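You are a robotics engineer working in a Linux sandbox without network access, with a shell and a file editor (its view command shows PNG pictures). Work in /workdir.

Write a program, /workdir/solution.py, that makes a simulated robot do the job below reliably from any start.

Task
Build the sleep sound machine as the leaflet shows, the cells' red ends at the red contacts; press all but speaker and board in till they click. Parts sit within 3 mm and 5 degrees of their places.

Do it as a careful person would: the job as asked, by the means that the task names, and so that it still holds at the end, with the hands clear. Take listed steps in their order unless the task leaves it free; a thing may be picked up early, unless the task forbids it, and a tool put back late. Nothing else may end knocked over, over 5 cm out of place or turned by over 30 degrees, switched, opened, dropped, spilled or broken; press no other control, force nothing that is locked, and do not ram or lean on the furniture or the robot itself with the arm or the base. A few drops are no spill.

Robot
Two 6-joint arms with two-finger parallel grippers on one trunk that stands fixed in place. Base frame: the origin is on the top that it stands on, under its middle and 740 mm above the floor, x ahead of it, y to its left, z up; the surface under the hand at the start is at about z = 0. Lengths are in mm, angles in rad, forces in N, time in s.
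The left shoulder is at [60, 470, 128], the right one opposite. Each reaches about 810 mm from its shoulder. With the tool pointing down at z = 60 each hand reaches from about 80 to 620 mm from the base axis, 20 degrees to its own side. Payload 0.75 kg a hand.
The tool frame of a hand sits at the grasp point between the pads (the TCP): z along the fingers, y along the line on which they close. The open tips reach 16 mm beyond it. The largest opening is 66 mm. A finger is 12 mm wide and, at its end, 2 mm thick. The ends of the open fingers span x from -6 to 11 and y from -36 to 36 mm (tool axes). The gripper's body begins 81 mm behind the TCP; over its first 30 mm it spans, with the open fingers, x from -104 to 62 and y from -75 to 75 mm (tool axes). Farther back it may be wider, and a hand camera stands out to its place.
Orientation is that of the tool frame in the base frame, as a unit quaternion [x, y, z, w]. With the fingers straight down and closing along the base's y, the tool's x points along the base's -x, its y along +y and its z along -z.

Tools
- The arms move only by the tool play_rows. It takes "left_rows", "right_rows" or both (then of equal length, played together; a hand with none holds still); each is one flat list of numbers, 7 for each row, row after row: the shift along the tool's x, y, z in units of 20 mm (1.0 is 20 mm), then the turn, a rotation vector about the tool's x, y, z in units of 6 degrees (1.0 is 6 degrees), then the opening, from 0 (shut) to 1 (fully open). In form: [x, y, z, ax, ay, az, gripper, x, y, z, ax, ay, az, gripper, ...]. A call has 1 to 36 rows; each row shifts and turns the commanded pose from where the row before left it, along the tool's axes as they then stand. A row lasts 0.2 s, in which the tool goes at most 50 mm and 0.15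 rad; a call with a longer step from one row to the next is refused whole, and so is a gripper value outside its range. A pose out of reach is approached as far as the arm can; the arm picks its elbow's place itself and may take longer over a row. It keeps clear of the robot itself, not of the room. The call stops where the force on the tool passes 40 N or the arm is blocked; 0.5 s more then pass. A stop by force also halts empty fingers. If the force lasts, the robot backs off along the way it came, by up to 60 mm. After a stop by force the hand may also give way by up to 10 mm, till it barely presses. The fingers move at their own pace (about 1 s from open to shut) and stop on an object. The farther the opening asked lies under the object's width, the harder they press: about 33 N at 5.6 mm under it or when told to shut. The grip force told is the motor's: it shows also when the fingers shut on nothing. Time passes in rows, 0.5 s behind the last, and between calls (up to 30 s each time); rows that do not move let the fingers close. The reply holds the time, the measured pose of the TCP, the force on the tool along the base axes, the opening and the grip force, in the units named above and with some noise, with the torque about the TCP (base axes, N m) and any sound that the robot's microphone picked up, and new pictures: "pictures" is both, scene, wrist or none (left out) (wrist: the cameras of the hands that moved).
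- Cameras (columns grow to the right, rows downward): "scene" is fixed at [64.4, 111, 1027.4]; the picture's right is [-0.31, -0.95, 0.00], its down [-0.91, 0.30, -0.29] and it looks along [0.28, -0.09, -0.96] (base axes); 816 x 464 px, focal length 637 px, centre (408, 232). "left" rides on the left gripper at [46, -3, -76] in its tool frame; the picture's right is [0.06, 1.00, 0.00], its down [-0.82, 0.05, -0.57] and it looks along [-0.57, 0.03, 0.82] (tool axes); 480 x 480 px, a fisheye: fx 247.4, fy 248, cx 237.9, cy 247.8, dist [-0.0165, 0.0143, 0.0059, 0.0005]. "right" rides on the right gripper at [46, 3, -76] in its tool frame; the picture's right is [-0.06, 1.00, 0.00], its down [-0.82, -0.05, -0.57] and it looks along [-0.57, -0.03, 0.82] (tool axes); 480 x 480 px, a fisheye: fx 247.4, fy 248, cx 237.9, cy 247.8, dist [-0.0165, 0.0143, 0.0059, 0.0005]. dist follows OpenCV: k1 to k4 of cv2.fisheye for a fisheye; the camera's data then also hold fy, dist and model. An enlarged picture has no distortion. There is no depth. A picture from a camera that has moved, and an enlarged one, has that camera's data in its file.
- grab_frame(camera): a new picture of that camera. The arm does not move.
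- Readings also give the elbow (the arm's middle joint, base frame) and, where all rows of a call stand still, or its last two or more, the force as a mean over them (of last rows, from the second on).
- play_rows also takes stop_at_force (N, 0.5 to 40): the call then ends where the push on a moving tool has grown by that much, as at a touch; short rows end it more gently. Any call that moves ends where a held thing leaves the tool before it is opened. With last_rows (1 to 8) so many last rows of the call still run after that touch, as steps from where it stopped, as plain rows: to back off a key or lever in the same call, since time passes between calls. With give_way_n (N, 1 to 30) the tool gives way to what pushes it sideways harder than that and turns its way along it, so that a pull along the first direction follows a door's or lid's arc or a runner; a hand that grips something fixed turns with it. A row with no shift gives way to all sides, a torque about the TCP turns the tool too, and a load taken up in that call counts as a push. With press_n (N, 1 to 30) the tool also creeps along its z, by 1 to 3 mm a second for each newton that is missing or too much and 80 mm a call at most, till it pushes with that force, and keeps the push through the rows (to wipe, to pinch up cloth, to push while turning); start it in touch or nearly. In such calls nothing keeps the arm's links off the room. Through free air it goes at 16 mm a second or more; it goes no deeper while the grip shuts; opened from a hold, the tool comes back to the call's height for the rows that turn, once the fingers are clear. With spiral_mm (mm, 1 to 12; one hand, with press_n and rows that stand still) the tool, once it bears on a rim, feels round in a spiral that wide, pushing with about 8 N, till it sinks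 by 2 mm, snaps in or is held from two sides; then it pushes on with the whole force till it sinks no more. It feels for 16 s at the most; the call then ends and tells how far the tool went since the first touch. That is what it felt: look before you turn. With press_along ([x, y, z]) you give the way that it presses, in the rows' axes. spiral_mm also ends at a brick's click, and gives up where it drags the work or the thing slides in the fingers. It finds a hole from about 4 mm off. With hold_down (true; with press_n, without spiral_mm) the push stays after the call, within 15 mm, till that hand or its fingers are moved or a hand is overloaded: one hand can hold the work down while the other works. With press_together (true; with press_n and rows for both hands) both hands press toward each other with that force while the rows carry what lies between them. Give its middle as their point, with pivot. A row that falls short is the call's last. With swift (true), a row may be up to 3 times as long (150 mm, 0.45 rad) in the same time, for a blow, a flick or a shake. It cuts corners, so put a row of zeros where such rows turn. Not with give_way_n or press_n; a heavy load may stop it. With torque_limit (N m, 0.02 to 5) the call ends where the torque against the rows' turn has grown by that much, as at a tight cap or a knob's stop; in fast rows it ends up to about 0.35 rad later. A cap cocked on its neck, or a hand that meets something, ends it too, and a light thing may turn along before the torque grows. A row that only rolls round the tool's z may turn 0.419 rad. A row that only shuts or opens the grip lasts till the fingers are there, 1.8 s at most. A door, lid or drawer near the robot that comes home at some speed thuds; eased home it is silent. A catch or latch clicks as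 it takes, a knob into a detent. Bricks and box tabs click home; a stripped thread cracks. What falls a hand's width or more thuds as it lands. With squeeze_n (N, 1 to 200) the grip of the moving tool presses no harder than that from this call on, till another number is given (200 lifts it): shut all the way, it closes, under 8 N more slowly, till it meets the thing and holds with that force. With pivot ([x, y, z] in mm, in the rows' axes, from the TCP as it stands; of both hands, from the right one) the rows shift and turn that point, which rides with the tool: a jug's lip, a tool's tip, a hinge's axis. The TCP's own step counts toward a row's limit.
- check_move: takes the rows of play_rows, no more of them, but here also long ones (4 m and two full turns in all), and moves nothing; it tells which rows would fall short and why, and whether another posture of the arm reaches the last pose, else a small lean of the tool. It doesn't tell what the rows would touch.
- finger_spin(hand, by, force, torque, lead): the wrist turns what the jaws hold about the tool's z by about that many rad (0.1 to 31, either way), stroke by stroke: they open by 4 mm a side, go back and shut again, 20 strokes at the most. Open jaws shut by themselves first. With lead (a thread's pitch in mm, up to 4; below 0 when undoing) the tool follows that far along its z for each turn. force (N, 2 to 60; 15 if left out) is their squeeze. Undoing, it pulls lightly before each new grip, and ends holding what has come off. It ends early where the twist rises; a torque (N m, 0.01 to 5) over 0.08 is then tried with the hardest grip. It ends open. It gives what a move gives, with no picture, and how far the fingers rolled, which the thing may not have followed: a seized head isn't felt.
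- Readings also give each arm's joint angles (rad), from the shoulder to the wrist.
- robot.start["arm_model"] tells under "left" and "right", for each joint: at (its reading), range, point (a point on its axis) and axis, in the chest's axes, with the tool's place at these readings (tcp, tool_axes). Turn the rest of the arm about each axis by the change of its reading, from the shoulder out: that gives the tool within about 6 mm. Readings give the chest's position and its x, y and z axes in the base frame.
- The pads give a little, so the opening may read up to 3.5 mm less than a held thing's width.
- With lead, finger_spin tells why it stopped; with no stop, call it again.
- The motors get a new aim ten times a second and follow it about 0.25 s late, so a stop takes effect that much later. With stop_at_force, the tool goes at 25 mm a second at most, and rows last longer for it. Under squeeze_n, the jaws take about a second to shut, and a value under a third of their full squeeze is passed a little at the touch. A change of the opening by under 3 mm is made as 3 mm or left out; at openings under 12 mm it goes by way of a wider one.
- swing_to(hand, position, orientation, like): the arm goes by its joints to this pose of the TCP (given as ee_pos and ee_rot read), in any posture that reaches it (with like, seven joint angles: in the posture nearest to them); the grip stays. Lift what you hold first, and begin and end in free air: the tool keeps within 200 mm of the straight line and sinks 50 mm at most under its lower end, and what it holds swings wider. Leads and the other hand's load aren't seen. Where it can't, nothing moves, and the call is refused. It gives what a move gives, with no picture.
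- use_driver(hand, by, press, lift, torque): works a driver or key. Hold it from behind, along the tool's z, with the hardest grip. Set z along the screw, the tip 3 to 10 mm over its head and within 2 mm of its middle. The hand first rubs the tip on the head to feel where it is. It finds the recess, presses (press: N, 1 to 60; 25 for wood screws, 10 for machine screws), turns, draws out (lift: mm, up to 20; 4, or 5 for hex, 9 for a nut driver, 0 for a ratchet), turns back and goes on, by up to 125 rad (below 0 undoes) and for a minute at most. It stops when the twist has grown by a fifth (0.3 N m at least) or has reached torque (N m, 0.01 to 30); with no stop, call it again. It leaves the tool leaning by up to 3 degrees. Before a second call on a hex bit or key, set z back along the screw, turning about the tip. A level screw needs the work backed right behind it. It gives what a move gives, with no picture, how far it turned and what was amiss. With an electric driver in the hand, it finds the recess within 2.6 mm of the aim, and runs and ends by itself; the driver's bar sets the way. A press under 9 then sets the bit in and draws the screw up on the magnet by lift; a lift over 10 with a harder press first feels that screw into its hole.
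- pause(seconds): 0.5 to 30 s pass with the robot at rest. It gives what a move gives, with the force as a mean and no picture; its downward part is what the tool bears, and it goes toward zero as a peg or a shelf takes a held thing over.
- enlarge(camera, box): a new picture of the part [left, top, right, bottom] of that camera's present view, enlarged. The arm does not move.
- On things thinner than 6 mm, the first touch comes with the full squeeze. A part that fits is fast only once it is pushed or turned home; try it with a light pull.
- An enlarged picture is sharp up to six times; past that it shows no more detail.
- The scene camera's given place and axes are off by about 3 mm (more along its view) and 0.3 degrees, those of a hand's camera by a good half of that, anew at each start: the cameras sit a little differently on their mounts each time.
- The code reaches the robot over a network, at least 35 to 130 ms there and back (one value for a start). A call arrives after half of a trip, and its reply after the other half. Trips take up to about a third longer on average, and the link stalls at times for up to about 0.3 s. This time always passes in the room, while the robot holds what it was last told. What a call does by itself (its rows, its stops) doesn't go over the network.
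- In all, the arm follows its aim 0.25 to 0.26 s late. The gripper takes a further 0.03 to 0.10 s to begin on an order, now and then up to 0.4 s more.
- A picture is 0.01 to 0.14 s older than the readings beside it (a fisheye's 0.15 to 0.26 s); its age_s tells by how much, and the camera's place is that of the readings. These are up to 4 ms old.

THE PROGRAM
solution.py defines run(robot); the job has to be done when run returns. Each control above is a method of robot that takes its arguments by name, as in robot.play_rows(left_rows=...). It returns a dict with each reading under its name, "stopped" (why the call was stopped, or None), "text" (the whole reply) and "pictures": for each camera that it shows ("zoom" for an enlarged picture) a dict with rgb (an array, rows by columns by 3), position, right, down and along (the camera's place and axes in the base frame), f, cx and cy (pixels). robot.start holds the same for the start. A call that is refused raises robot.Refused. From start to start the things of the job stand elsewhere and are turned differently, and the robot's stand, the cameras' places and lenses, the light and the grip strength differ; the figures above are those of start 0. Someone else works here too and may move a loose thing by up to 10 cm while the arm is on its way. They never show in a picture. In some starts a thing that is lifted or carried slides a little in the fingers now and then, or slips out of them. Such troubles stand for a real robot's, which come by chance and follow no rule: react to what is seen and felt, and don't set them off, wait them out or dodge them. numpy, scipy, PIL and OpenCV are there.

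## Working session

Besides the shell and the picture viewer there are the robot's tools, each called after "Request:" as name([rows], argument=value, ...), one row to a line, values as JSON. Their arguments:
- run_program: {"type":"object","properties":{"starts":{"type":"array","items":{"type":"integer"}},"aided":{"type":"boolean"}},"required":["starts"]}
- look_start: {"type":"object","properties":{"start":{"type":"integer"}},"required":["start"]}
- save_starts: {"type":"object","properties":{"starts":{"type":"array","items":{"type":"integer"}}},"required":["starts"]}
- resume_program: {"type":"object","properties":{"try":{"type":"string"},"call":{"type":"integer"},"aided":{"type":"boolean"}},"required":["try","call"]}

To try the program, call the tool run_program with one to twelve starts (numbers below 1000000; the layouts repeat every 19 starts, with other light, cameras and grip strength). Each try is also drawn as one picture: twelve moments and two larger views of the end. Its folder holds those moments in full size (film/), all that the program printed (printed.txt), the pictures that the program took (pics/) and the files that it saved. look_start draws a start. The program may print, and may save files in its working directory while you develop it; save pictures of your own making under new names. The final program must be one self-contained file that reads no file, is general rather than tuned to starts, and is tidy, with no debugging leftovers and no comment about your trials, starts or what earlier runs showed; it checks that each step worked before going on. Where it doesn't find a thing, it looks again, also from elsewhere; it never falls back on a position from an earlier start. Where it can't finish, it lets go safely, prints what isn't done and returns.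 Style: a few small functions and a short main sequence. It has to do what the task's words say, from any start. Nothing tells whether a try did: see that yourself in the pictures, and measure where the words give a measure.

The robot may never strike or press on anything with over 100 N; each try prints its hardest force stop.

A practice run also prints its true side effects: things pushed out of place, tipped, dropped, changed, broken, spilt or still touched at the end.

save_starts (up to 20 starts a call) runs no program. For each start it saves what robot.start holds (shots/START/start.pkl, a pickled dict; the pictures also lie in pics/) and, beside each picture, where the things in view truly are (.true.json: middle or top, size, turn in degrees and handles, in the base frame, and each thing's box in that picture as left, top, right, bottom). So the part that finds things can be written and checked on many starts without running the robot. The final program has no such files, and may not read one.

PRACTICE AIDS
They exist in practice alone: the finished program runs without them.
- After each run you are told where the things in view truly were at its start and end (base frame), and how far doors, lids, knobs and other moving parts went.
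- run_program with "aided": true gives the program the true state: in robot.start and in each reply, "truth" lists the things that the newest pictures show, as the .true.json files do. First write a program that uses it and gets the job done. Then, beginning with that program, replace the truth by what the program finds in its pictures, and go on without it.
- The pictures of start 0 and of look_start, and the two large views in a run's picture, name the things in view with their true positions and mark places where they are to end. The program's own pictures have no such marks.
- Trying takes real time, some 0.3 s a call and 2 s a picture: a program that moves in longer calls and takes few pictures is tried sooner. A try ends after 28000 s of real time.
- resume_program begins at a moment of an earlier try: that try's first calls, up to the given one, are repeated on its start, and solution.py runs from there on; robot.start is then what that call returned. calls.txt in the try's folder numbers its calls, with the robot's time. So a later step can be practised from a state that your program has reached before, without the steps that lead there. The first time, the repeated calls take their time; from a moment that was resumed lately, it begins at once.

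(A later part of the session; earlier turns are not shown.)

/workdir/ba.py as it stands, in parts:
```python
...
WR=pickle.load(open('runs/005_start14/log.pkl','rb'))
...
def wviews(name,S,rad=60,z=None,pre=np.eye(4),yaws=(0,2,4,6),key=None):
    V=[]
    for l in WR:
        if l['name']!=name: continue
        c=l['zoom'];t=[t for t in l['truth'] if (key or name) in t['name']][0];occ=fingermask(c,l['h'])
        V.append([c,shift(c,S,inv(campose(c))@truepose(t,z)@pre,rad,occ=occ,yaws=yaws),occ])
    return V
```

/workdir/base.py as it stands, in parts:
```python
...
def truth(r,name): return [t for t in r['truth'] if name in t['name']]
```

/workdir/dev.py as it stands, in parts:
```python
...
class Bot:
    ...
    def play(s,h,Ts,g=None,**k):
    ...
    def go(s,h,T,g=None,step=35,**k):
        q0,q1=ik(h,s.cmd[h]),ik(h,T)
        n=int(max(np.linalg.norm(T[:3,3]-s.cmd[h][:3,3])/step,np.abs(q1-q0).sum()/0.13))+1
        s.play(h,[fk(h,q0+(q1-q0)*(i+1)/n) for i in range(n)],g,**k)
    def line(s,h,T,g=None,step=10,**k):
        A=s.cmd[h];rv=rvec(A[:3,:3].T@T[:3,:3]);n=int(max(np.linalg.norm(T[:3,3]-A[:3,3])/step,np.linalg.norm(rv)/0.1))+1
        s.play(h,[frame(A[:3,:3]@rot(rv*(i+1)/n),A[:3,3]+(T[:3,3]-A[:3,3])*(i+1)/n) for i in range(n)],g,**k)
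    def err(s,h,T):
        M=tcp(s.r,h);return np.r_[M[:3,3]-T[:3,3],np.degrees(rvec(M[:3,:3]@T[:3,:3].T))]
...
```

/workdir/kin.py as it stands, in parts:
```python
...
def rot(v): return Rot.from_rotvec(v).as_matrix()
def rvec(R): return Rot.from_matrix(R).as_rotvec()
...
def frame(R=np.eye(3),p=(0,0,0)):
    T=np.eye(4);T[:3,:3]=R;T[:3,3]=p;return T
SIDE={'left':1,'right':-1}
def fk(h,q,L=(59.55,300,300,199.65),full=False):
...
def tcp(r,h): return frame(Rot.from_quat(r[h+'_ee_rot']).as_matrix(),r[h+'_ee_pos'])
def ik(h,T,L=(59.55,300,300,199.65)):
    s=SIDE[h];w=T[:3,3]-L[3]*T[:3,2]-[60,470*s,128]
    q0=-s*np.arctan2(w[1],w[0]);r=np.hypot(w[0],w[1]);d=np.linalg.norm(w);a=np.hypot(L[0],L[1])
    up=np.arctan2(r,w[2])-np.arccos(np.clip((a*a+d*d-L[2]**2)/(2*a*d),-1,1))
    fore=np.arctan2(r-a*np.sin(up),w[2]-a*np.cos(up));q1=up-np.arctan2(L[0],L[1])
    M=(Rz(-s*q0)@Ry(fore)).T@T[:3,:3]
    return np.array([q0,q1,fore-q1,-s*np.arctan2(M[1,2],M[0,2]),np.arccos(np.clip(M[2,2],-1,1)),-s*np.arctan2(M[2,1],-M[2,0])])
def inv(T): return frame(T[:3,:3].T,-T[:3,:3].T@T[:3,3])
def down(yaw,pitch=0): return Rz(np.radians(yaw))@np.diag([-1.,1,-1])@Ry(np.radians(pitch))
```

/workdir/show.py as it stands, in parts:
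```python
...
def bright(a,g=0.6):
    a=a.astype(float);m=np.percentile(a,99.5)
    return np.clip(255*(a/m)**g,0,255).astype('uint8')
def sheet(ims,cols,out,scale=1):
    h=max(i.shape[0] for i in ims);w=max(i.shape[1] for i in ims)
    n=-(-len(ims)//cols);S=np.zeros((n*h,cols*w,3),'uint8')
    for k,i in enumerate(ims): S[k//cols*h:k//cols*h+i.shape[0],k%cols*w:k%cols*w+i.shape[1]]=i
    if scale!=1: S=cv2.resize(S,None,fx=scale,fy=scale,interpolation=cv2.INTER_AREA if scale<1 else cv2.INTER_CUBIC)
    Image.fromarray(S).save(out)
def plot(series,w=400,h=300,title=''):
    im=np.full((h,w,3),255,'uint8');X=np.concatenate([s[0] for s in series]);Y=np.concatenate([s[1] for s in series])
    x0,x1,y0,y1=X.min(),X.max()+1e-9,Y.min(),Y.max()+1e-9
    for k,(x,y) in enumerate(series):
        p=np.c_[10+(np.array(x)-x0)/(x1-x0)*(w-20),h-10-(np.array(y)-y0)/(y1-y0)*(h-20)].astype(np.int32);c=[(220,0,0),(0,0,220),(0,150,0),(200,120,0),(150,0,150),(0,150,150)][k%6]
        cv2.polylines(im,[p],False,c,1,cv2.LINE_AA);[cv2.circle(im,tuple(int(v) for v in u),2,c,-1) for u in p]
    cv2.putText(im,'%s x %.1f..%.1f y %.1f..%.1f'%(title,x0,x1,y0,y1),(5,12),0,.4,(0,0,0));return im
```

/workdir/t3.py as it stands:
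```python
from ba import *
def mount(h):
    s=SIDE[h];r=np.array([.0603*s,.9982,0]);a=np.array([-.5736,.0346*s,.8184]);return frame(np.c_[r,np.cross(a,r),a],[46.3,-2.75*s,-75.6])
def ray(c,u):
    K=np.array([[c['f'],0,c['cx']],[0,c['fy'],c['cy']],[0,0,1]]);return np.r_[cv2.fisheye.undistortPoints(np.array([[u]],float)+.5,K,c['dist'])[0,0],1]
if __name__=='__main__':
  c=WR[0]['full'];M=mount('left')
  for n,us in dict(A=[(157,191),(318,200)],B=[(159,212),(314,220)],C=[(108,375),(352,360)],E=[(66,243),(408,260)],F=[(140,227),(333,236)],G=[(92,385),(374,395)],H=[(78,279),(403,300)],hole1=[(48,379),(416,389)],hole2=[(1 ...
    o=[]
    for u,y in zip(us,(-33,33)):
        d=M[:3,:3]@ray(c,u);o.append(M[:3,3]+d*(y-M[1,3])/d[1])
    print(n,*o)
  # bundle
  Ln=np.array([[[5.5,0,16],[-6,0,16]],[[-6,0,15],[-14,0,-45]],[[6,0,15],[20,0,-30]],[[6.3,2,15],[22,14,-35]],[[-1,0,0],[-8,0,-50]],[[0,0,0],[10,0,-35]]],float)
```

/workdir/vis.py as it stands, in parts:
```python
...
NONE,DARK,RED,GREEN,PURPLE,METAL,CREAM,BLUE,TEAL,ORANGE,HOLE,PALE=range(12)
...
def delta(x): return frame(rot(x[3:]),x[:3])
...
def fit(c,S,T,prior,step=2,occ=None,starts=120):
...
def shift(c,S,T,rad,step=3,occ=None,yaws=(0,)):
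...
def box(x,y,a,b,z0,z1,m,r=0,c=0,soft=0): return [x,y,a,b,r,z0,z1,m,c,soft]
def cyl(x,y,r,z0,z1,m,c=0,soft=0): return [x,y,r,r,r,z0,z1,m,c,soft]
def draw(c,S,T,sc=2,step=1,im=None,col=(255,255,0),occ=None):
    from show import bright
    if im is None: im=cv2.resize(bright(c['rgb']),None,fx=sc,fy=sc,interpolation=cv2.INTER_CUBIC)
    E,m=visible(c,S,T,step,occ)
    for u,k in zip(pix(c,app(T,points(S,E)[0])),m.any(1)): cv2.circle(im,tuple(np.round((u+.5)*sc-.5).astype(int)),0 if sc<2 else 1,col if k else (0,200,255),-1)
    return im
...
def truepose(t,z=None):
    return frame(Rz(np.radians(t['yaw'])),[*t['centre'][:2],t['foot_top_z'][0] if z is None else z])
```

View /tmp/a.png

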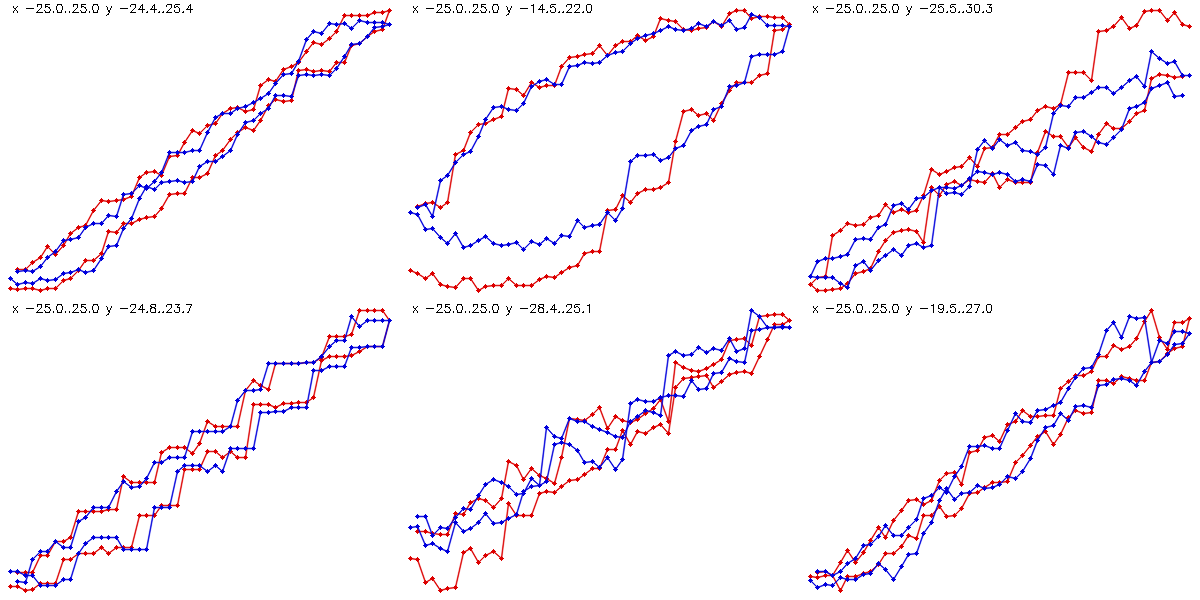

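```bash
cd /workdir && cat > p.py <<'E'
import pickle,glob,sys
from kin import *
from show import *
M=pickle.load(open(sorted(glob.glob('runs/*/moves.pkl'))[-1],'rb'))
C=np.array([fk(m[0],m[1]) for m in M]);A=np.array([m[3] for m in M]);R0=down(0)
f=lambda T:np.array([np.r_[t[:3,3],1e3*rvec(t[:3,:3]@R0.T)] for t in T]);c=f(C);a=f(A);k=np.arange(200)
sheet([plot([(k,(a-c)[:,j])] if j<3 else [(k,a[:,j]),(k,c[:,j])]) for j in range(6)],3,'/tmp/a.png')
E
python3 p.py
```

```text
(no output)
```

View /tmp/a.png

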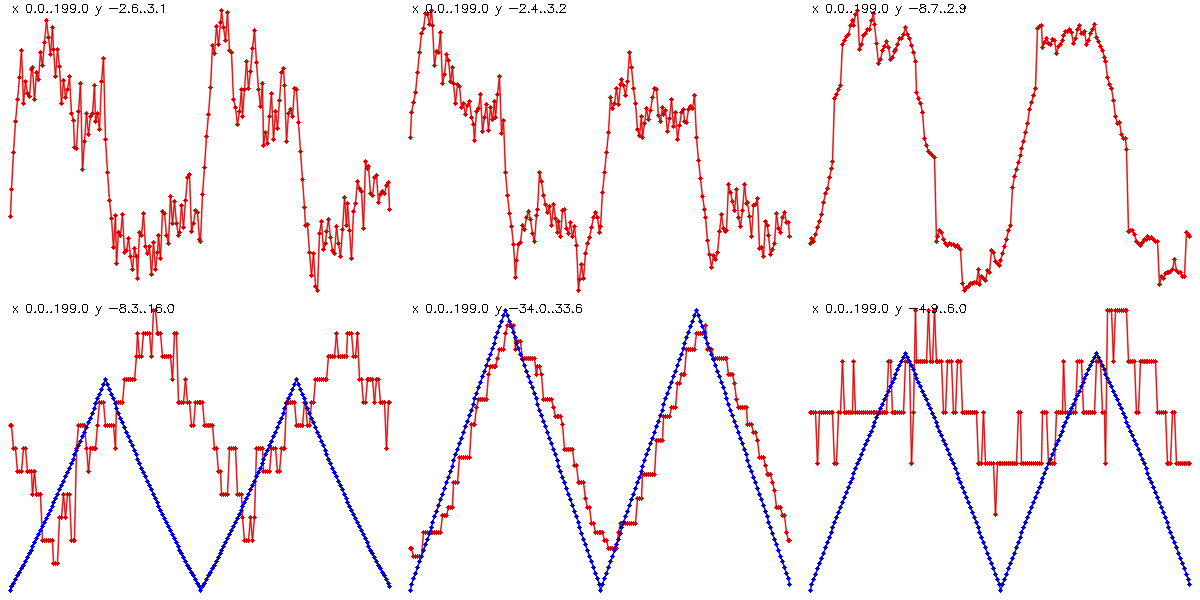

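```bash
cd /workdir && cat > solution.py <<'E'
import sys; sys.path.insert(0,'/workdir')
from dev import *
np.set_printoptions(precision=1)
Wd=np.array([2,9,3,2.5,2,2])*1e-3
def run(robot):
    b=Bot(robot);h='left';rng=np.random.default_rng(0);out=[]
    b.go('right',frame(down(0),[380,-320,260]))
    for mode in 'ABCD':
      rng=np.random.default_rng(0)
      for rep in range(4):
        T=frame(down(rng.uniform(-60,60),rng.uniform(-3,3)),[rng.uniform(220,380),rng.uniform(0,300),90]);b.go(h,T@frame(p=[0,0,-40]));q0=ik(h,tcp(b.r,h));b.line(h,T,step=6)
        T[:2,3]+=rng.normal(size=2)*2;E=[];c=np.zeros(6)
        for i in range(16):
            if i>=6: T=T@frame(p=[0,0,1])
            M=tcp(b.r,h);e=T[:3,3]-M[:3,3];C=b.cmd[h].copy()
            if mode=='A': C[:3,3]+=e
            if mode=='D': C[:3,3]+=e*[1,1,.7]+np.r_[np.clip(e[:2]*.7,-.4,.4),0]
            if mode=='B':
                q=ik(h,M);lead=ik(h,C)-q;k=np.abs(q-q0)>2e-3;c=np.where(k,lead-Wd*np.sign(q-q0),np.clip(c,lead-Wd,lead+Wd));q0=q
                qs=ik(h,frame(M[:3,:3],T[:3,3]));d=qs-q;s=np.clip(d/1.5e-3,-1,1);C=fk(h,qs+lead+np.abs(s)*(c+Wd*np.sign(s)-lead))
            if mode=='C':
                el=M[:3,:3].T@e;C=C@frame(p=[0,0,-200])@frame(rot([-el[1]/200,el[0]/200,0]))@frame(p=[0,0,200+el[2]])
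            b.play(h,[C]);E.append(b.err(h,T))
        E=np.array(E);print(mode,np.linalg.norm(E[:,:2],axis=1),'z %.1f %.1f rot %.1f'%(E[5,2],E[-1,2],np.linalg.norm(E[-1,3:])))
E
```

```text
(no output)
```

Request:
run_program(starts=[14], aided=true)

```text
start 14: the program ran to its end; ended at 322 s after 289 calls; force stops 0; side effects: none; picture: runs/010_start14/film.png
truly, at the start (base frame, mm): sound machine chassis middle [333.0, 17.0, 17.0], turned -91.0 degrees; small speaker middle [290.0, 240.0, 19.0], turned -83.0 degrees; circuit board middle [396.0, 290.0, 26.0], turned -168.0 degrees; lithium cell middle [255.0, 341.0, 11.0], turned -83.0 degrees; lithium cell middle [299.0, 347.0, 11.0], turned 97.0 degrees; sound machine cover middle [380.0, -233.0, 25.0], turned -97.0 degrees; speaker grille middle [284.0, -166.0, 12.0], turned -97.0 degrees; sound cartridge middle [307.0, -285.0, 23.0], turned -97.0 degrees; power button middle [307.0, -229.0, 11.0], turned -97.0 degrees; control knob middle [258.0, -219.0, 12.0], turned -97.0 degrees; control knob middle [222.0, -300.0, 12.0], turned 64.0 degrees; cover tray middle [322.0, -226.0, 6.0], turned -97.0 degrees; cell tray middle [331.0, 297.0, 7.0], turned -83.0 degrees; leaflet middle [585.0, 24.0, 133.0], turned -87.0 degrees
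truly, at the end (base frame, mm): sound machine chassis middle [333.0, 17.0, 17.0], turned -91.0 degrees; small speaker middle [290.0, 240.0, 19.0], turned -83.0 degrees; circuit board middle [396.0, 290.0, 26.0], turned -168.0 degrees; lithium cell middle [255.0, 341.0, 11.0], turned -83.0 degrees; lithium cell middle [299.0, 347.0, 11.0], turned 97.0 degrees; sound machine cover middle [380.0, -233.0, 25.0], turned -97.0 degrees; speaker grille middle [284.0, -166.0, 12.0], turned -97.0 degrees; sound cartridge middle [307.0, -285.0, 23.0], turned -97.0 degrees; power button middle [307.0, -229.0, 11.0], turned -97.0 degrees; control knob middle [258.0, -219.0, 12.0], turned -97.0 degrees; control knob middle [222.0, -300.0, 12.0], turned 64.0 degrees; cover tray middle [322.0, -226.0, 6.0], turned -97.0 degrees; cell tray middle [331.0, 297.0, 7.0], turned -83.0 degrees; leaflet middle [585.0, 24.0, 133.0], turned -87.0 degrees
A [0.5 1.2 1.8 0.9 1.6 1.  0.5 0.5 0.8 0.8 0.8 0.5 0.6 0.9 0.3 0.3] z -0.1 -0.2 rot 0.2
A [0.4 0.5 0.5 1.1 0.6 0.5 0.5 0.4 1.9 0.5 0.2 0.7 0.8 0.7 0.1 1. ] z -0.1 0.7 rot 0.8
A [0.4 0.5 0.4 0.5 0.5 0.6 0.9 1.2 1.  1.  0.6 0.5 0.6 1.7 0.1 0.5] z -0.4 -1.1 rot 0.2
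A [1.8 0.4 0.5 0.7 1.5 0.7 0.6 0.3 1.4 0.9 0.3 0.3 0.2 1.  0.1 0.9] z 0.1 -1.0 rot 0.4
B [1.2 1.3 0.8 0.4 0.6 0.6 0.3 0.2 0.  1.2 0.7 0.8 0.8 0.6 3.4 0.2] z 1.1 -3.7 rot 0.5
B [1.4 1.6 1.5 0.6 0.5 0.6 0.5 0.6 0.5 0.3 1.2 0.7 0.3 0.3 0.8 1.5] z 0.2 0.9 rot 0.6
B [0.3 0.5 0.5 0.5 0.7 0.6 0.5 1.  0.7 0.4 1.9 1.6 0.8 0.6 0.7 0.7] z 0.1 -1.9 rot 0.4
B [1.3 0.8 0.8 2.3 1.2 0.4 0.4 0.8 1.1 0.4 0.2 0.5 0.5 0.7 0.6 1.1] z 0.2 1.7 rot 0.6
C [0.7 0.6 0.6 0.8 0.8 1.2 1.  0.8 0.3 0.9 0.3 0.3 0.3 0.2 1.  0.6] z 0.5 -0.1 rot 0.2
C [0.6 0.6 0.5 0.6 0.6 0.6 0.6 0.9 1.4 0.3 0.4 0.3 0.5 0.4 0.3 0.2] z -0.9 0.5 rot 0.2
C [0.4 0.5 0.5 0.6 0.6 1.8 0.9 1.1 1.3 0.2 0.4 0.4 0.4 0.5 0.4 0.3] z -1.2 0.1 rot 0.3
C [0.8 0.5 0.5 0.7 2.2 0.5 0.1 1.2 1.5 0.2 0.2 0.1 0.4 0.3 0.4 0.7] z 0.4 -0.7 rot 0.6
D [1.4 1.  1.1 1.1 0.4 0.4 0.4 0.4 0.5 0.2 1.3 1.2 1.9 1.7 0.7 1. ] z -1.4 1.6 rot 0.3
D [0.6 1.  0.8 0.1 0.3 0.1 0.2 0.3 1.  0.8 1.2 1.1 1.1 0.4 1.  0.6] z -0.1 0.3 rot 0.3
D [0.1 0.3 0.3 1.1 1.4 1.2 0.9 0.4 1.  1.  0.7 0.6 0.3 0.4 1.5 0.7] z -0.1 0.2 rot 0.4
D [2.2 1.7 1.7 1.4 1.4 1.4 0.5 0.5 0.6 0.5 0.6 0.6 0.1 0.4 0.4 0.6] z -0.9 0.7 rot 0.5
```

```bash
cd /workdir && cat > p.py <<'E'
import pickle,glob,sys
from kin import *
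np.set_printoptions(suppress=True,precision=1,linewidth=200)
M=pickle.load(open('runs/009_start14/moves.pkl','rb'))
q=np.mean([m[1] for m in M],0)
for i in list(range(24,40))+list(range(60,70))+list(range(160,170)):
    m=M[i];print(i,(m[1]-q)[0].round(4)*1e3,(ik(m[0],m[3])-m[1])*1e3,(m[2]-m[1])*1e3,m[3][:3,3]-fk(m[0],m[1])[:3,3],m[4])
E
python3 p.py; head -5 runs/009_start14/calls.txt | cut -c1-300
```

```text
24 -1.0 [-3.4 -8.5  4.5 -2.9 -4.2 -0.6] [-3.2 -9.3  6.6 -2.  -4.9 -3.2] [1.7 1.3 2.7] [-4.0, 6.0, -0.2]
25 0.0 [-4.4 -9.5  5.5 -3.9 -5.2 -1.6] [ -4.2 -10.3   7.6  -3.   -5.9  -4.2] [2.3 1.7 2.9] [-2.7, 6.4, -1.1]
26 1.0 [-4.6 -5.1  3.9 -1.7 -2.5 -2.5] [-5.2 -4.3  3.6 -1.  -1.9 -4.2] [2.  1.7 1.3] [-5.2, 7.5, -2.6]
27 2.0 [-2.4 -6.   4.8 -2.7 -3.5 -0.3] [-3.2 -5.3  4.6 -2.  -0.9 -3.2] [1.2 1.3 1.5] [-4.4, 7.0, -1.5]
28 3.0 [-2.5 -5.2  2.1 -4.8 -0.9 -0.2] [-4.2 -6.3  3.6 -3.  -1.9 -2.2] [1.7 1.3 1.8] [-3.3, 7.8, -2.5]
29 4.0 [-1.6 -7.1  5.  -4.7 -4.6  0.5] [-1.2 -7.3  2.6 -4.  -0.9 -1.2] [1.3 1.1 1.9] [-2.5, 5.1, -1.4]
30 5.0 [-1.3 -7.   4.1 -6.8 -3.2  1. ] [-2.2 -6.3  3.6 -5.  -1.9 -1.2] [1.5 1.3 2.1] [0.4, 1.6, 1.7]
31 6.0 [-1.4 -7.5  5.  -7.8 -4.5  0.9] [-2.2 -7.3  4.6 -6.  -2.9 -2.2] [1.7 1.4 2.1] [0.5, 1.1, 0.8]
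32 7.0 [-3.1 -8.4  5.2  0.3 -4.2 -2.4] [-3.2 -8.3  5.6  0.  -3.9 -3.2] [1.  1.  2.5] [-3.6, 5.8, -0.9]
33 8.0 [-2.3 -9.2  5.5 -0.7 -4.8 -1.6] [-2.2 -9.3  6.6 -1.  -4.9 -2.2] [0.9 0.9 2.7] [-3.8, 6.5, -0.6]
34 9.0 [-0.5 -9.6  7.5 -1.7 -7.5  0.2] [  0.8 -10.3   7.6  -2.   -5.9  -1.2] [0.3 0.6 2.3] [-3.0, 4.5, 1.1]
35 10.0 [-0.4 -5.2  3.3 -3.2  0.3  0.4] [-0.2 -6.3  3.6 -1.   1.1 -2.2] [0.3 1.2 1.5] [-4.1, 7.2, -1.1]
36 11.0 [-1.8 -2.3  1.4 -3.4  1.  -1.1] [-1.2 -3.3  2.6 -2.   0.1 -3.2] [1.  1.2 0.7] [-2.8, 5.2, -1.4]
37 12.0 [-2.7 -3.   1.9 -4.4  0.2 -2. ] [-2.2 -4.3  3.6 -3.  -0.9 -4.2] [1.6 1.5 0.9] [-2.7, 5.9, -0.5]
38 13.0 [ 1.7 -4.8  3.5 -5.4 -0.6  2.3] [ 1.8 -5.3  2.6 -4.  -1.9 -0.2] [-0.1  0.8  1.2] [-3.2, 5.4, -2.2]
39 14.0 [ 0.8 -5.5  4.  -6.4 -1.4  1.4] [ 0.8 -6.3  3.6 -5.  -2.9 -1.2] [0.4 1.  1.4] [-2.9, 5.1, 0.6]
60 15.0 [ 4.7  5.5 -0.6 -0.4 -0.4  6.1] [ 4.8  6.7 -1.4  1.   1.1  4.8] [-1.8 -1.2 -2.4] [3.3, -7.4, 1.7]
61 14.0 [ 4.   5.7 -0.1  0.5 -0.2  5.4] [ 3.8  7.7 -1.4  2.   1.1  3.8] [-1.8 -1.  -2.7] [1.3, -4.1, 0.3]
62 13.0 [ 3.   6.6 -0.6  1.5  0.5  6.4] [ 1.8  6.7 -2.4  3.   2.1  3.8] [-1.5 -0.8 -3. ] [2.4, -4.5, 0.4]
63 12.0 [ 3.5  7.3 -1.4  2.5  1.6  4.8] [ 2.8  7.7 -3.4  4.   3.1  2.8] [-1.9 -1.  -3. ] [-1.0, -0.4, -0.6]
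64 11.0 [ 3.8  8.4 -2.9  3.5  3.1  5.2] [ 3.8  8.7 -4.4  5.   4.1  3.8] [-2.2 -1.3 -3.1] [0.0, 0.4, -1.2]
65 10.0 [ 2.8 10.5 -6.   4.5  5.1  6.2] [ 2.8  9.7 -5.4  6.   5.1  2.8] [-1.7 -1.4 -3.2] [1.5, -4.3, 1.0]
66 9.0 [ 4.  11.6  4.   0.9 -5.3  6.1] [ 3.8 10.7  4.6  1.  -4.9  3.8] [-1.9 -0.9 -6.7] [3.5, -6.6, -0.1]
67 8.0 [ 4.  12.9  1.2  2.7 -0.   6. ] [ 2.8 11.7  3.6  2.  -1.9  2.8] [-2.3 -0.8 -6.5] [-1.8, 2.1, -3.1]
68 7.0 [ 0.7 11.6  2.6  4.6 -0.8  2.5] [ 0.8 12.7  2.6  3.  -0.9  2.8] [-1.4 -0.1 -6.2] [1.6, -2.3, -1.0]
69 6.0 [ 1.3 12.1  2.   3.8 -0.7  3.5] [ 1.8 13.7  1.6  4.   2.1  1.8] [-1.5 -0.2 -6.3] [2.4, -4.2, -0.7]
160 15.0 [ 6.6  5.5 -3.7 -0.4  2.7 10. ] [ 6.8  4.7 -3.4  1.   3.1  8.8] [-2.5 -1.8 -1.5] [2.5, -5.9, 1.5]
161 14.0 [ 6.2  5.9 -3.4  0.6  3.   9.6] [ 5.8  5.7 -4.4  2.   4.1  7.8] [-2.6 -1.7 -1.8] [3.6, -6.0, 1.5]
162 13.0 [ 3.2  7.2 -5.6  1.5  4.9  6.7] [ 3.8  6.7 -3.4  3.   3.1  3.8] [-1.4 -1.2 -1.8] [2.6, -3.2, 0.4]
163 12.0 [ 2.1  7.6 -4.7  2.5  4.6  5.5] [ 2.8  7.7 -4.4  4.   4.1  2.8] [-1.2 -0.9 -2.2] [2.9, -4.7, 1.7]
164 11.0 [ 3.   8.3 -5.2  3.5  5.4  6.4] [ 3.8  8.7 -5.4  5.   5.1  3.8] [-1.8 -1.2 -2.4] [3.4, -5.1, 2.5]
165 10.0 [ 2.4  9.5 -7.1  4.4  7.2  5.8] [ 2.8  9.7 -6.4  6.   6.1  2.8] [-1.6 -1.2 -2.4] [2.3, -4.6, 2.0]
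166 9.0 [ 1.5 10.9 -7.7  5.4  7.4  5. ] [ 0.8 10.7 -6.4  7.   7.1  1.8] [-1.4 -1.2 -2.9] [1.6, -4.3, 0.7]
167 8.0 [ 1.6 11.3  3.   1.9 -3.   3.7] [ 1.8 11.7  3.6  1.  -3.9  2.8] [-1.1 -0.3 -6.3] [3.3, -7.5, 0.2]
168 7.0 [ 2.  11.9  2.   2.8 -1.5  4.2] [ 2.8 10.7  2.6  2.  -2.9  2.8] [-1.5 -0.5 -6.2] [0.3, -1.5, -2.5]
169 6.0 [ 2.3 12.7  0.7  3.8  0.   4.4] [ 1.8 11.7  1.6  3.  -1.9  3.8] [-1.8 -0.6 -6.2] [1.3, -2.5, -0.8]
1 2.2 s play_rows
2 4.3 s play_rows
3 5.1 s play_rows
4 6.0 s play_rows
5 6.8 s play_rows
```

```bash
cd /workdir && cat > models.py <<'E'
from vis import *
A=lambda *s:np.array(s,float)
PM=(-1,1)
CHASSIS=A(box(0,0,80,29,0,5.56,DARK,9),box(0,0,76.6,25.6,5.56,9.65,DARK,5.8,1.2,1),cyl(-50,0,16,9.65,21,DARK),cyl(-50,0,13.9,21,21,DARK),
 *[cyl(x,17*s,4,9.65,26,DARK) for x in(-12,68) for s in PM],*[cyl(x,-17,2,26,31.5,DARK) for x in(-12,68)],
 *[box(x,y*s,2.8,1.34,9.65,16.7,DARK) for x in(9,47) for y in(4,22) for s in PM],
 *[b for s in PM for b in(box(55.9,13*s,1.5,5,9.65,22.3,RED),box(.55,13*s,1.45,5,9.65,22.3,DARK),box(38.9,13*s,3.95,.96,9.65,9.65,RED),box(38.9,13*s,.96,3.95,9.65,9.65,RED))])
COVER=A(box(0,0,79.7,28.6,0,37.6,METAL,8.5,1.8,1),cyl(-50,0,22.8,37.6,41.6,METAL),cyl(-50,0,20.6,41.6,41.6,METAL),cyl(-7,0,3.75,37.6,37.6,HOLE),*[cyl(x,-10,4.77,37.6,37.6,HOLE) for x in(20,56)],box(38,15,14.05,5.58,37.6,37.6,HOLE))
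E
cat > t5.py <<'E'
from t3 import *
from models import *
import os
if not os.path.exists('/tmp/obs.pkl'):
    O=[]
    for name,S,ys in(('chassis',CHASSIS,(0,2,4,6)),('cover',COVER,(-4,-2,0,2,4))):
        L=[l for l in WR if l['name']==name]
        for l,(c,T,occ) in zip(L,wviews(name,S,yaws=ys)):
            T,f=fit(c,S,T,(4,4,4,.05,.05,.04),occ=occ);T,f=fit(c,S,T,(1,1,1,.02,.02,.02),step=1,occ=occ);O.append((l['h'],tcp(l['r'],l['h']),T,f['H'],truepose([t for t in l['truth'] if name in t['name']][0]),f['q']))
    pickle.dump(O,open('/tmp/obs.pkl','wb'))
O=pickle.load(open('/tmp/obs.pkl','rb'))
def vec(T): return np.r_[T[:3,3],rvec(T[:3,:3])]
for h in SIDE:
    o=[v for v in O if v[0]==h];print(h,np.round([v[5] for v in o],2))
    for v in o: print(ik(h,v[1]),vec(inv(v[1])@v[4]@inv(v[2])@inv(mount(h)))*[1,1,1,57.3,57.3,57.3],np.sqrt(np.diag(np.linalg.inv(v[3])))*[1,1,1,57.3,57.3,57.3])
    for name,pr in (('joints',[.05]*6+[1.5]*3+[.004]*3),('tool',[1e-6]*6+[10]*3+[.1]*3),('both',[.05]*6+[10]*3+[.1]*3)):
        def res(x,raw=False):
            r=np.array([vec(inv(v[4]@delta(x[12:]))@fk(h,ik(h,v[1])+x[:6])@delta(x[6:12])@mount(h)@v[2]) for v in o])*[1,1,1,57.3,57.3,57.3]
            return r if raw else np.r_[r.ravel()/.4,x/np.r_[pr,.5,.5,.1,1e-4,1e-4,.008]]
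        x=least_squares(res,np.zeros(18)).x;print(name,np.degrees(x[:6]),x[6:9],np.degrees(x[9:12]),'rms',res(x,1).std(0))
E
python3 t5.py
```

```text
left [0.85 0.87 0.85 0.99 0.84 0.67 0.95 0.69 0.77 1.03 0.81]
[ 1.01  0.59  1.01 -0.    1.54 -0.56] [ 7.04  2.42 -2.25  3.53 -0.33  4.17] [0.02 0.02 0.07 0.09 0.07 0.02]
[ 0.84  0.27  1.68  0.36  0.91 -0.91] [ 3.4   2.97 -4.64  2.64 -1.24  2.71] [0.05 0.02 0.06 0.08 0.05 0.02]
[1.05 0.59 1.01 0.   1.53 1.05] [-1.7   6.87 -2.57  0.27  3.01  4.21] [0.02 0.02 0.07 0.09 0.07 0.02]
[ 1.29  0.45  1.41 -0.45  1.21  1.44] [-4.01 10.74  3.29 -1.18  3.3   3.23] [0.02 0.05 0.05 0.09 0.05 0.04]
[0.96 0.43 1.34 0.16 1.18 2.49] [-5.99 -2.86 -3.83 -2.92  0.56  3.28] [0.02 0.02 0.07 0.1  0.06 0.02]
[ 1.11  1.03  0.28 -0.13  2.06  2.63] [-8.15 -2.84 -0.03 -2.81 -0.19  5.4 ] [0.03 0.04 0.11 0.16 0.09 0.04]
[ 0.8   0.71  0.96  0.32  1.63 -1.99] [ 1.37 -4.42 -6.9   0.04 -2.78  4.74] [0.03 0.05 0.07 0.1  0.06 0.04]
[ 1.05  0.64  1.09  0.    1.43 -0.52] [ 7.35  2.23 -3.09  3.32 -0.22  3.93] [0.04 0.01 0.06 0.05 0.04 0.02]
[ 0.87  0.29  1.8   0.51  0.71 -1.03] [ 2.8   4.23 -5.21  2.34 -1.2   2.38] [0.05 0.01 0.04 0.04 0.02 0.01]
[ 1.25  0.48  1.39 -0.36  1.17  1.37] [-3.7  10.5   2.5  -0.85  3.07  3.16] [0.02 0.05 0.06 0.06 0.05 0.03]
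[ 0.87  0.79  0.84  0.33  1.63 -1.92] [ 2.82 -4.46 -7.1   0.3  -3.55  4.63] [0.03 0.04 0.07 0.05 0.04 0.02]
joints [-1.58 -0.13 -0.12  2.7   1.8  -4.87] [-0.01 -0.04 -0.14] [ 0.16 -0.06  0.03] rms [0.19 0.23 0.3  0.26 0.12 0.06]
tool [-0. -0.  0.  0.  0. -0.] [-2.31  2.03 -1.33] [0.14 0.47 4.4 ] rms [2.65 2.21 3.74 0.35 0.87 0.64]
both [-1.58 -0.13 -0.13  2.7   1.8  -1.  ] [ 0.02  0.07 -0.17] [ 0.22 -0.07  3.98] rms [0.19 0.24 0.31 0.26 0.12 0.06]
right [1.17 1.16 1.08 1.04 0.97]
[0.54 0.34 1.42 0.13 1.6  0.53] [ 2.3   0.49 -0.06 -2.61  0.18 -1.76] [0.04 0.14 0.07 0.24 0.09 0.02]
[ 0.93 -0.12  2.14 -0.45  0.91  1.17] [ 2.6  -2.34  3.19 -0.27  1.42 -0.27] [0.04 0.05 0.06 0.08 0.08 0.06]
[ 0.27 -0.    2.    0.49  1.07 -1.52] [-2.05 -1.54 -0.55  0.27 -2.21 -0.39] [0.05 0.06 0.05 0.09 0.05 0.03]
[ 0.45  0.33  1.47  0.22  1.5  -2.2 ] [-1.29  0.42  0.5   1.96 -2.   -1.48] [0.04 0.04 0.06 0.07 0.06 0.04]
[ 0.83  0.33  1.47 -0.2   1.51  2.26] [-1.13 -0.76  2.93  2.53  2.1  -1.56] [0.04 0.03 0.07 0.07 0.05 0.03]
joints [-0.96 -0.14  0.24  2.32 -0.06 -2.72] [-0.38  0.27  1.43] [ 0.08 -0.21 -0.02] rms [0.17 0.4  0.49 0.5  0.17 0.04]
tool [ 0.  0.  0.  0.  0. -0.] [-0.76 -3.47  1.2 ] [-0.08 -0.04 -3.71] rms [2.86 1.15 3.5  0.65 0.29 0.23]
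both [-0.97 -0.2   0.27  2.32 -0.08 -0.54] [-0.07  0.45  1.7 ] [ 0.15 -0.33 -2.18] rms [0.17 0.41 0.47 0.46 0.24 0.05]
```

```bash
cd /workdir
cat >> models.py <<'E'
def lying(S): return S
CELL=A(cyl(0,0,7,-25,15,PURPLE),cyl(0,0,7,15,25,RED))
SPEAKER=A(cyl(0,0,12,0,12,DARK),cyl(0,0,22.5,21,30,METAL),cyl(0,0,20.4,30,30,DARK))
BOARD=A(box(0,0,46,23,0,0,GREEN),*[cyl(40*s,-17,2.4,0,0,METAL) for s in PM],box(-35,0,3.9,3.9,0,7,DARK),cyl(-35,0,2,7,22.6,METAL),
 *[b for x in(-8,28) for b in(box(x,-10,5.9,5.9,0,7,METAL),cyl(x,-10,3,7,26.4,METAL))],box(10,15,13.4,4.95,0,8,DARK,3.7),box(-20,12,6,4,0,1.5,DARK),cyl(32,8,3,0,8.3,DARK))
GRILLE=A(cyl(0,0,23.5,5.7,15,METAL,2.3))
BUTTON=A(cyl(0,0,7,0,13,ORANGE,1))
KNOB=A(cyl(0,0,10.87,0,15.85,DARK,.92))
CARTRIDGE=A(box(0,0,13.05,4.7,8,37,TEAL,1.7,1))
E
cat > core.py <<'E'
from models import *
from scipy.optimize import least_squares
np.set_printoptions(suppress=True,precision=2,linewidth=200)
DEG=np.pi/180
def vec(T): return np.r_[T[:3,3],rvec(T[:3,:3])]
def at(x=0,y=0,z=0): return frame(p=(x,y,z))
def flat(x,y,yaw,z=0): return frame(Rz(yaw),(x,y,z))
def yaw_of(T): return np.arctan2(T[1,0],T[0,0])
def show(T): return vec(T)*[1,1,1,57.3,57.3,57.3]
def mount(h):
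    s=SIDE[h];r=np.array([.0603*s,.9982,0]);a=np.array([-.5736,.0346*s,.8184]);r/=np.linalg.norm(r);a-=r*(a@r);a/=np.linalg.norm(a)
    return frame(np.c_[r,np.cross(a,r),a],[46.3,-2.75*s,-75.6])
def trace(*a,**k): pass
class Arm:
    def __init__(s,robot,h):
        s.robot,s.h,s.r=robot,h,robot.start;s.cmd=tcp(s.r,h);s.g=66.;s.cal=np.zeros(12);s.lens={k:v for k,v in s.r['pictures'][h].items() if k!='rgb'};s.sounds=[]
    def true(s,T,cal=None): return fk(s.h,ik(s.h,T)+(s.cal if cal is None else cal)[:6])
    def read(s,T): return fk(s.h,ik(s.h,T)-s.cal[:6])
    def mount(s,cal=None): return mount(s.h)@delta((s.cal if cal is None else cal)[6:12])
    def pose(s): return s.true(tcp(s.r,s.h))
    def aim(s): return s.true(s.cmd)
    def width(s): return s.r[s.h+'_gripper_width']
    def play(s,path,**k):
        for i in range(0,len(path),36):
            rows=[]
            for T in map(s.read,path[i:i+36]):
                rows+=[*vec(inv(s.cmd)@T)/([20]*3+[6*DEG]*3),s.g/66];s.cmd=T
            s.r=s.robot.play_rows(**{s.h+'_rows':[float(x) for x in rows]},**k)
            if s.r['stopped']:
                print('STOP',s.r['stopped']);s.cmd=tcp(s.r,s.h);return False
        return True
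    def grip(s,g,**k): s.g=g;return s.play([s.aim()],**k)
    def line(s,T,step=10,start=None):
        A=s.aim() if start is None else start;v=rvec(A[:3,:3].T@T[:3,:3]);d=T[:3,3]-A[:3,3];n=int(max(np.linalg.norm(d)/step,np.linalg.norm(v)/.1))+1
        return [frame(A[:3,:3]@rot(v*t),A[:3,3]+d*t) for t in np.arange(1,n+1)/n]
    def sweep(s,A,B):
        qa,qb=ik(s.h,A),ik(s.h,B);pa,pb=[np.array([np.hypot(*T[:2,3]),np.arctan2(T[1,3],T[0,3]),T[2,3]]) for T in(A,B)];path=[A]
        for t in np.linspace(0,1,201)[1:]:
            r,a,z=pa+(pb-pa)*t;T=frame(fk(s.h,qa+(qb-qa)*t)[:3,:3],(r*np.cos(a),r*np.sin(a),z));d=vec(inv(path[-1])@T)
            if t==1 or np.linalg.norm(d[:3])>30 or np.linalg.norm(d[3:])>.11: path.append(T)
        return path[1:]
    def travel(s,T,height=130):
        A=s.aim();A1,T1=[at(z=max(0,height-X[2,3]))@X for X in(A,T)]
        return s.play(s.line(A1,20)+s.sweep(A1,T1)+s.line(T,15,T1)+[T])
    def settle(s,T,tol=.4,tries=4,back=12):
        """approach T along the tool's z till it stops there; returns the correction"""
        fix=np.zeros(3)
        for i in range(tries):
            B=at(*fix)@T;U=B@at(z=-back);s.play(s.line(U,8)+[U]+s.line(B,2,U));e=T[:3,3]-s.pose()[:3,3];fix=fix+e*(1 if i==0 else .8)
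            trace('settle',e=e)
            if np.hypot(*e[:2])<tol and abs(e[2])<1: break
        return fix
    def zoom(s,P):
        C=s.pose()@s.mount();u=pix(s.lens,app(inv(C),P));m=(u.min(0)+u.max(0))/2;w=np.clip(np.ptp(u,axis=0).max()/2,36,170);m=np.clip(m,w,480-w)
        c=s.robot.enlarge(camera=s.h,box=[int(v) for v in(*(m-w),*(m+w))])['pictures']['zoom']
        return c,C
    def fingers(s,c):
        im=np.zeros(c['rgb'].shape[:2],np.uint8);g=s.width()/2
        for y in PM:
            P=np.array([[9.5,g-.7,16.5],[-3,g-.7,16.5],[9.5,g+3.5,16.5],[-14,g-.7,-50],[22,g-.7,-40],[22,g+30,-40],[-14,g+30,-40]])*[1,y,1]
            cv2.fillConvexPoly(im,cv2.convexHull(np.clip(pix(c,app(inv(s.mount()),P)),-5e3,5e3).astype(np.int32)),1)
        return im
    def look(s,S,T,prior,margin=8,search=0,yaws=(0,),name=''):
        c,C=s.zoom(app(T,corners(S,margin)));occ=s.fingers(c);X=X0=inv(C)@T;step=max(.5,np.ptp(corners(S,0),axis=0).max()/70)
        if search: X=shift(c,S,X,min(search*c['f']/X[2,3],120),step*1.5,occ,yaws)
        X,f=fit(c,S,X,prior,step,occ);f.update(X=X,read=tcp(s.r,s.h),c=c)
        trace('look',arm=s,name=name,c=c,S=S,X=X,X0=X0,occ=occ,f=f,prior=prior,C=C)
        return C@X,f
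    def viewpoint(s,p,dist,yaw,pitch=0,roll=0):
        R=down(yaw,pitch)@Rx(roll*DEG);return frame(R,p-R@(mount(s.h)[:3,3]+dist*np.array([-.2,0,.98])))
def corners(S,m):
    lo,hi=np.c_[S[:,:2]-S[:,2:4],S[:,5]].min(0)-m,np.c_[S[:,:2]+S[:,2:4],S[:,6]].max(0)+m
    return np.array([[x,y,z] for x in(lo[0],hi[0]) for y in(lo[1],hi[1]) for z in(lo[2]+m,hi[2]-m)])
CAL_PRIOR=np.array([.03,.01,.01,.05,.05,.07,1,1,2,.004,.004,.004])
def calibrate(arm,T):
    s=SIDE[arm.h];seen=[];x=np.r_[arm.cal,T[:2,3],yaw_of(T)]
    def residual(x):
        r=[vec(inv(flat(*x[12:]))@arm.true(f['read'],x)@arm.mount(x)@f['X'])/[.3,.3,.3,.004,.004,.002] for f in seen]
        return np.concatenate(r+[x[:12]/CAL_PRIOR])
    for k,(dist,yaw,pitch,roll) in enumerate([(220,0,0,0),(190,-60,-20,0),(190,-150,0,15),(180,-110,15,-20),(200,-20,10,20),(180,60,-20,-10)]):
        arm.travel(arm.viewpoint(T[:3,3]+[0,0,12],dist,yaw*s,pitch,roll*s),90)
        u=1 if k<1 else .6 if k<3 else .3
        W,f=arm.look(CHASSIS,T,np.array([4,4,6,.06,.06,.05])*u,margin=20*u,search=25*u,yaws=np.arange(-6,7,3)*u,name='cal');seen.append(f)
        sol=least_squares(residual,x,x_scale=np.r_[CAL_PRIOR,1,1,.01]);x=sol.x;arm.cal=x[:12];T=flat(*x[12:])
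        print('cal q %.2f'%f['q'],x[:6]/DEG,x[6:9],x[9:12]/DEG,x[12:14],'%.1f'%(x[14]/DEG),'rms %.2f'%np.sqrt(np.mean(sol.fun**2)))
    return T
def park(arm): arm.travel(frame(down(0),[340,430*SIDE[arm.h],220]))
E
cat > harness.py <<'E'
import sys,pickle,os,time
import numpy as np,cv2
class Proxy:
    def __init__(s,robot,n=0): s._r=robot;s.start=robot.start;s.Refused=robot.Refused;s.n=n;s.truth={};s.note(robot.start)
    def note(s,r):
        s.last=r
        for t in r.get('truth') or []:
            s.truth.setdefault(t['name'],[])
        for k in s.truth:
            L=[t for t in r.get('truth') or [] if t['name']==k]
            if len(L)>=len(s.truth[k]) and L: s.truth[k]=L
    def __getattr__(s,k):
        f=getattr(s._r,k)
        def g(**a):
            r=f(**a);s.n+=1;s.note(r)
            x=[l for l in r['text'].split('\n') if not l.startswith(('left_','right_','chest','time','left joints','right joints')) and k=='play_rows']
            if x: print('   [%d]'%s.n,' | '.join(x)[:300])
            return r
        return g
LOOKS=[]
def tracer(mod):
    def trace(kind,**k):
        if kind=='look':
            f=k['f'];n=len(LOOKS);d=mod.show(mod.inv(k['X0'])@k['X']);print('  look',n,k['name'],'q %.2f n %d'%(f['q'],f['n']),d)
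            LOOKS.append(n);c={a:b for a,b in k['c'].items() if a not in('feat','noise')}
            pickle.dump(dict(c=c,h=k['arm'].h,read=f['read'],width=k['arm'].width(),cal=k['arm'].cal,q=f['q'],**{a:k[a] for a in('name','S','X','X0','prior','C','occ')}),open('look%03d.pkl'%n,'wb'))
        else: print('  ',kind,*k.values())
    mod.trace=trace
E
cat > v.py <<'E'
import sys,glob,pickle
from core import *
from show import *
def load(run,i): return pickle.load(open(glob.glob('runs/%s*/look%03d.pkl'%(run,i))[0],'rb'))
def pic(l,raw=False):
    im=bright(l['c']['rgb']).copy()
    if not raw:
        im=draw(l['c'],l['S'],l['X'],1,step=max(.4,np.ptp(corners(l['S'],0),axis=0).max()/110),im=im,occ=l['occ']);cv2.drawContours(im,cv2.findContours(l['occ'],0,1)[0],-1,(255,0,255),1)
    cv2.putText(im,'%s %.2f'%(l['name'],l['q']),(4,14),0,.5,(255,0,0));return im
if __name__=='__main__':
    ims=[pic(load(sys.argv[1],int(a.rstrip('r'))),a.endswith('r')) for a in sys.argv[2:]];n=len(ims)
    sheet(ims,min(n,3) if n!=4 and n<7 else 4,'/tmp/a.png',1 if n<4 else .75)
E
cat > solution.py <<'E'
import sys; sys.path.insert(0,'/workdir')
import core,harness
from core import *
harness.tracer(core)
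def run(robot):
    robot=harness.Proxy(robot);L,R=Arm(robot,'left'),Arm(robot,'right');tr=robot.truth
    T=truepose(tr['sound machine chassis'][0])
    park(R);calibrate(L,T);park(L);calibrate(R,T)
    for name,S,arm in [('sound machine cover',COVER,R),('speaker grille',GRILLE,R),('sound cartridge',CARTRIDGE,R),('power button',BUTTON,R),('control knob',KNOB,R),('small speaker',SPEAKER,L),('lithium cell',CELL,L)]:
        t=tr[name][0];W=truepose(t)
        if S is CELL: W=truepose(t,11)@frame(Ry(np.pi/2))
        arm.travel(arm.viewpoint(np.array(t['centre']),150,0))
        X,f=arm.look(S,W,[3,3,3,.02,.02,.03],search=15,margin=15,name=name)
E
```

```text
(no output)
```

Request:
run_program(starts=[14], aided=true)

```text
start 14: the program crashed; ended at 61 s after 32 calls; force stops 0; side effects: none; picture: runs/011_start14/film.png
truly, at the start (base frame, mm): sound machine chassis middle [333.0, 17.0, 17.0], turned -91.0 degrees; small speaker middle [290.0, 240.0, 19.0], turned -83.0 degrees; circuit board middle [396.0, 290.0, 26.0], turned -168.0 degrees; lithium cell middle [255.0, 341.0, 11.0], turned -83.0 degrees; lithium cell middle [299.0, 347.0, 11.0], turned 97.0 degrees; sound machine cover middle [380.0, -233.0, 25.0], turned -97.0 degrees; speaker grille middle [284.0, -166.0, 12.0], turned -97.0 degrees; sound cartridge middle [307.0, -285.0, 23.0], turned -97.0 degrees; power button middle [307.0, -229.0, 11.0], turned -97.0 degrees; control knob middle [258.0, -219.0, 12.0], turned -97.0 degrees; control knob middle [222.0, -300.0, 12.0], turned 64.0 degrees; cover tray middle [322.0, -226.0, 6.0], turned -97.0 degrees; cell tray middle [331.0, 297.0, 7.0], turned -83.0 degrees; leaflet middle [585.0, 24.0, 133.0], turned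 -87.0 degrees
truly, at the end (base frame, mm): sound machine chassis middle [333.0, 17.0, 17.0], turned -91.0 degrees; small speaker middle [290.0, 240.0, 19.0], turned -83.0 degrees; circuit board middle [396.0, 290.0, 26.0], turned -168.0 degrees; lithium cell middle [255.0, 341.0, 11.0], turned -83.0 degrees; lithium cell middle [299.0, 347.0, 11.0], turned 97.0 degrees; sound machine cover middle [380.0, -233.0, 25.0], turned -97.0 degrees; speaker grille middle [284.0, -166.0, 12.0], turned -97.0 degrees; sound cartridge middle [307.0, -285.0, 23.0], turned -97.0 degrees; power button middle [307.0, -229.0, 11.0], turned -97.0 degrees; control knob middle [258.0, -219.0, 12.0], turned -97.0 degrees; control knob middle [222.0, -300.0, 12.0], turned 64.0 degrees; cover tray middle [322.0, -226.0, 6.0], turned -97.0 degrees; leaflet middle [585.0, 24.0, 133.0], turned -87.0 degrees; cell tray middle [331.0, 297.0, 7.0], turned -83.0 degrees
, approached as far as the arm can: row 8 (row 8: the arm would meet the other arm; short by 6.0 mm and 0.122 rad)
  look 9 cal q 0.81 n 719 [-0.5  -0.24  0.23  0.04 -0.06 -0.06]
cal q 0.81 [ 0.   -0.11  0.31  2.51 -0.11 -2.89] [-0.15 -0.35  1.97] [0.03 0.08 0.05] [325.24  22.22] -89.7 rms 0.44
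  look 10 cal q 0.74 n 645 [ 0.54  0.27 -0.74  0.02 -0.11 -0.15]
cal q 0.74 [ 0.   -0.05  0.16  2.47 -0.04 -2.75] [-0.06 -0.51  2.09] [0.07 0.08 0.05] [325.81  22.49] -89.8 rms 0.43
  look 11 cal q 0.92 n 886 [-0.2  -0.77  0.36 -0.1   0.18 -0.04]
cal q 0.92 [-0.    0.02  0.1   2.41 -0.03 -2.71] [-0.03 -0.54  1.78] [0.06 0.12 0.07] [326.03  22.54] -89.9 rms 0.47
  look 12 sound machine cover q 1.22 n 260 [-6.04 -4.69 -1.35 -0.3  -0.12  1.15]
  look 13 speaker grille q 0.85 n 476 [-3.8  -5.41 -0.27 -0.51  0.07  1.2 ]
/workdir/vis.py:113: RuntimeWarning: Mean of empty slice.
  Ty=T@frame(Rz(np.radians(y)));E,m=visible(c,S,Ty,step,occ);k=m.any(1)|(m.any(1).mean()<.3);P,D=points(S,E[k]);u,n=normals(c,Ty,P,D)
  ret = ret.dtype.type(ret / rcount)
Traceback (most recent call last):
  File "solution.py", line 13, in run
    X,f=arm.look(S,W,[3,3,3,.02,.02,.03],search=15,margin=15,name=name)
        ~~~~~~~~^^^^^^^^^^^^^^^^^^^^^^^^^^^^^^^^^^^^^^^^^^^^^^^^^^^^^^^
  File "/workdir/core.py", line 65, in look
    if search: X=shift(c,S,X,min(search*c['f']/X[2,3],120),step*1.5,occ,yaws)
                 ~~~~~^^^^^^^^^^^^^^^^^^^^^^^^^^^^^^^^^^^^^^^^^^^^^^^^^^^^^^^
  File "/workdir/vis.py", line 114, in shift
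    g=grab(G,u[None]+o[:,None]);s=np.minimum(respond(g[...,:3]*n[:,:1]+g[...,3:]*n[:,1:],m[k]),0.15).mean(1)
  File "/workdir/vis.py", line 58, in grab
    def grab(F,U): return cv2.remap(F,U.reshape(len(U),-1,2).astype(np.float32),None,cv2.INTER_LINEAR,borderMode=cv2.BORDER_REPLICATE).reshape(U.shape[:-1]+(-1,))
                          ~~~~~~~~~^^^^^^^^^^^^^^^^^^^^^^^^^^^^^^^^^^^^^^^^^^^^^^^^^^^^^^^^^^^^^^^^^^^^^^^^^^^^^^^^^^^^^^^^^^^^^^^^^^^
cv2.error: OpenCV(4.12.0) /io/opencv/modules/imgproc/src/imgwarp.cpp:1703: error: (-215:Assertion failed) !_map1.empty() in function 'remap'
```

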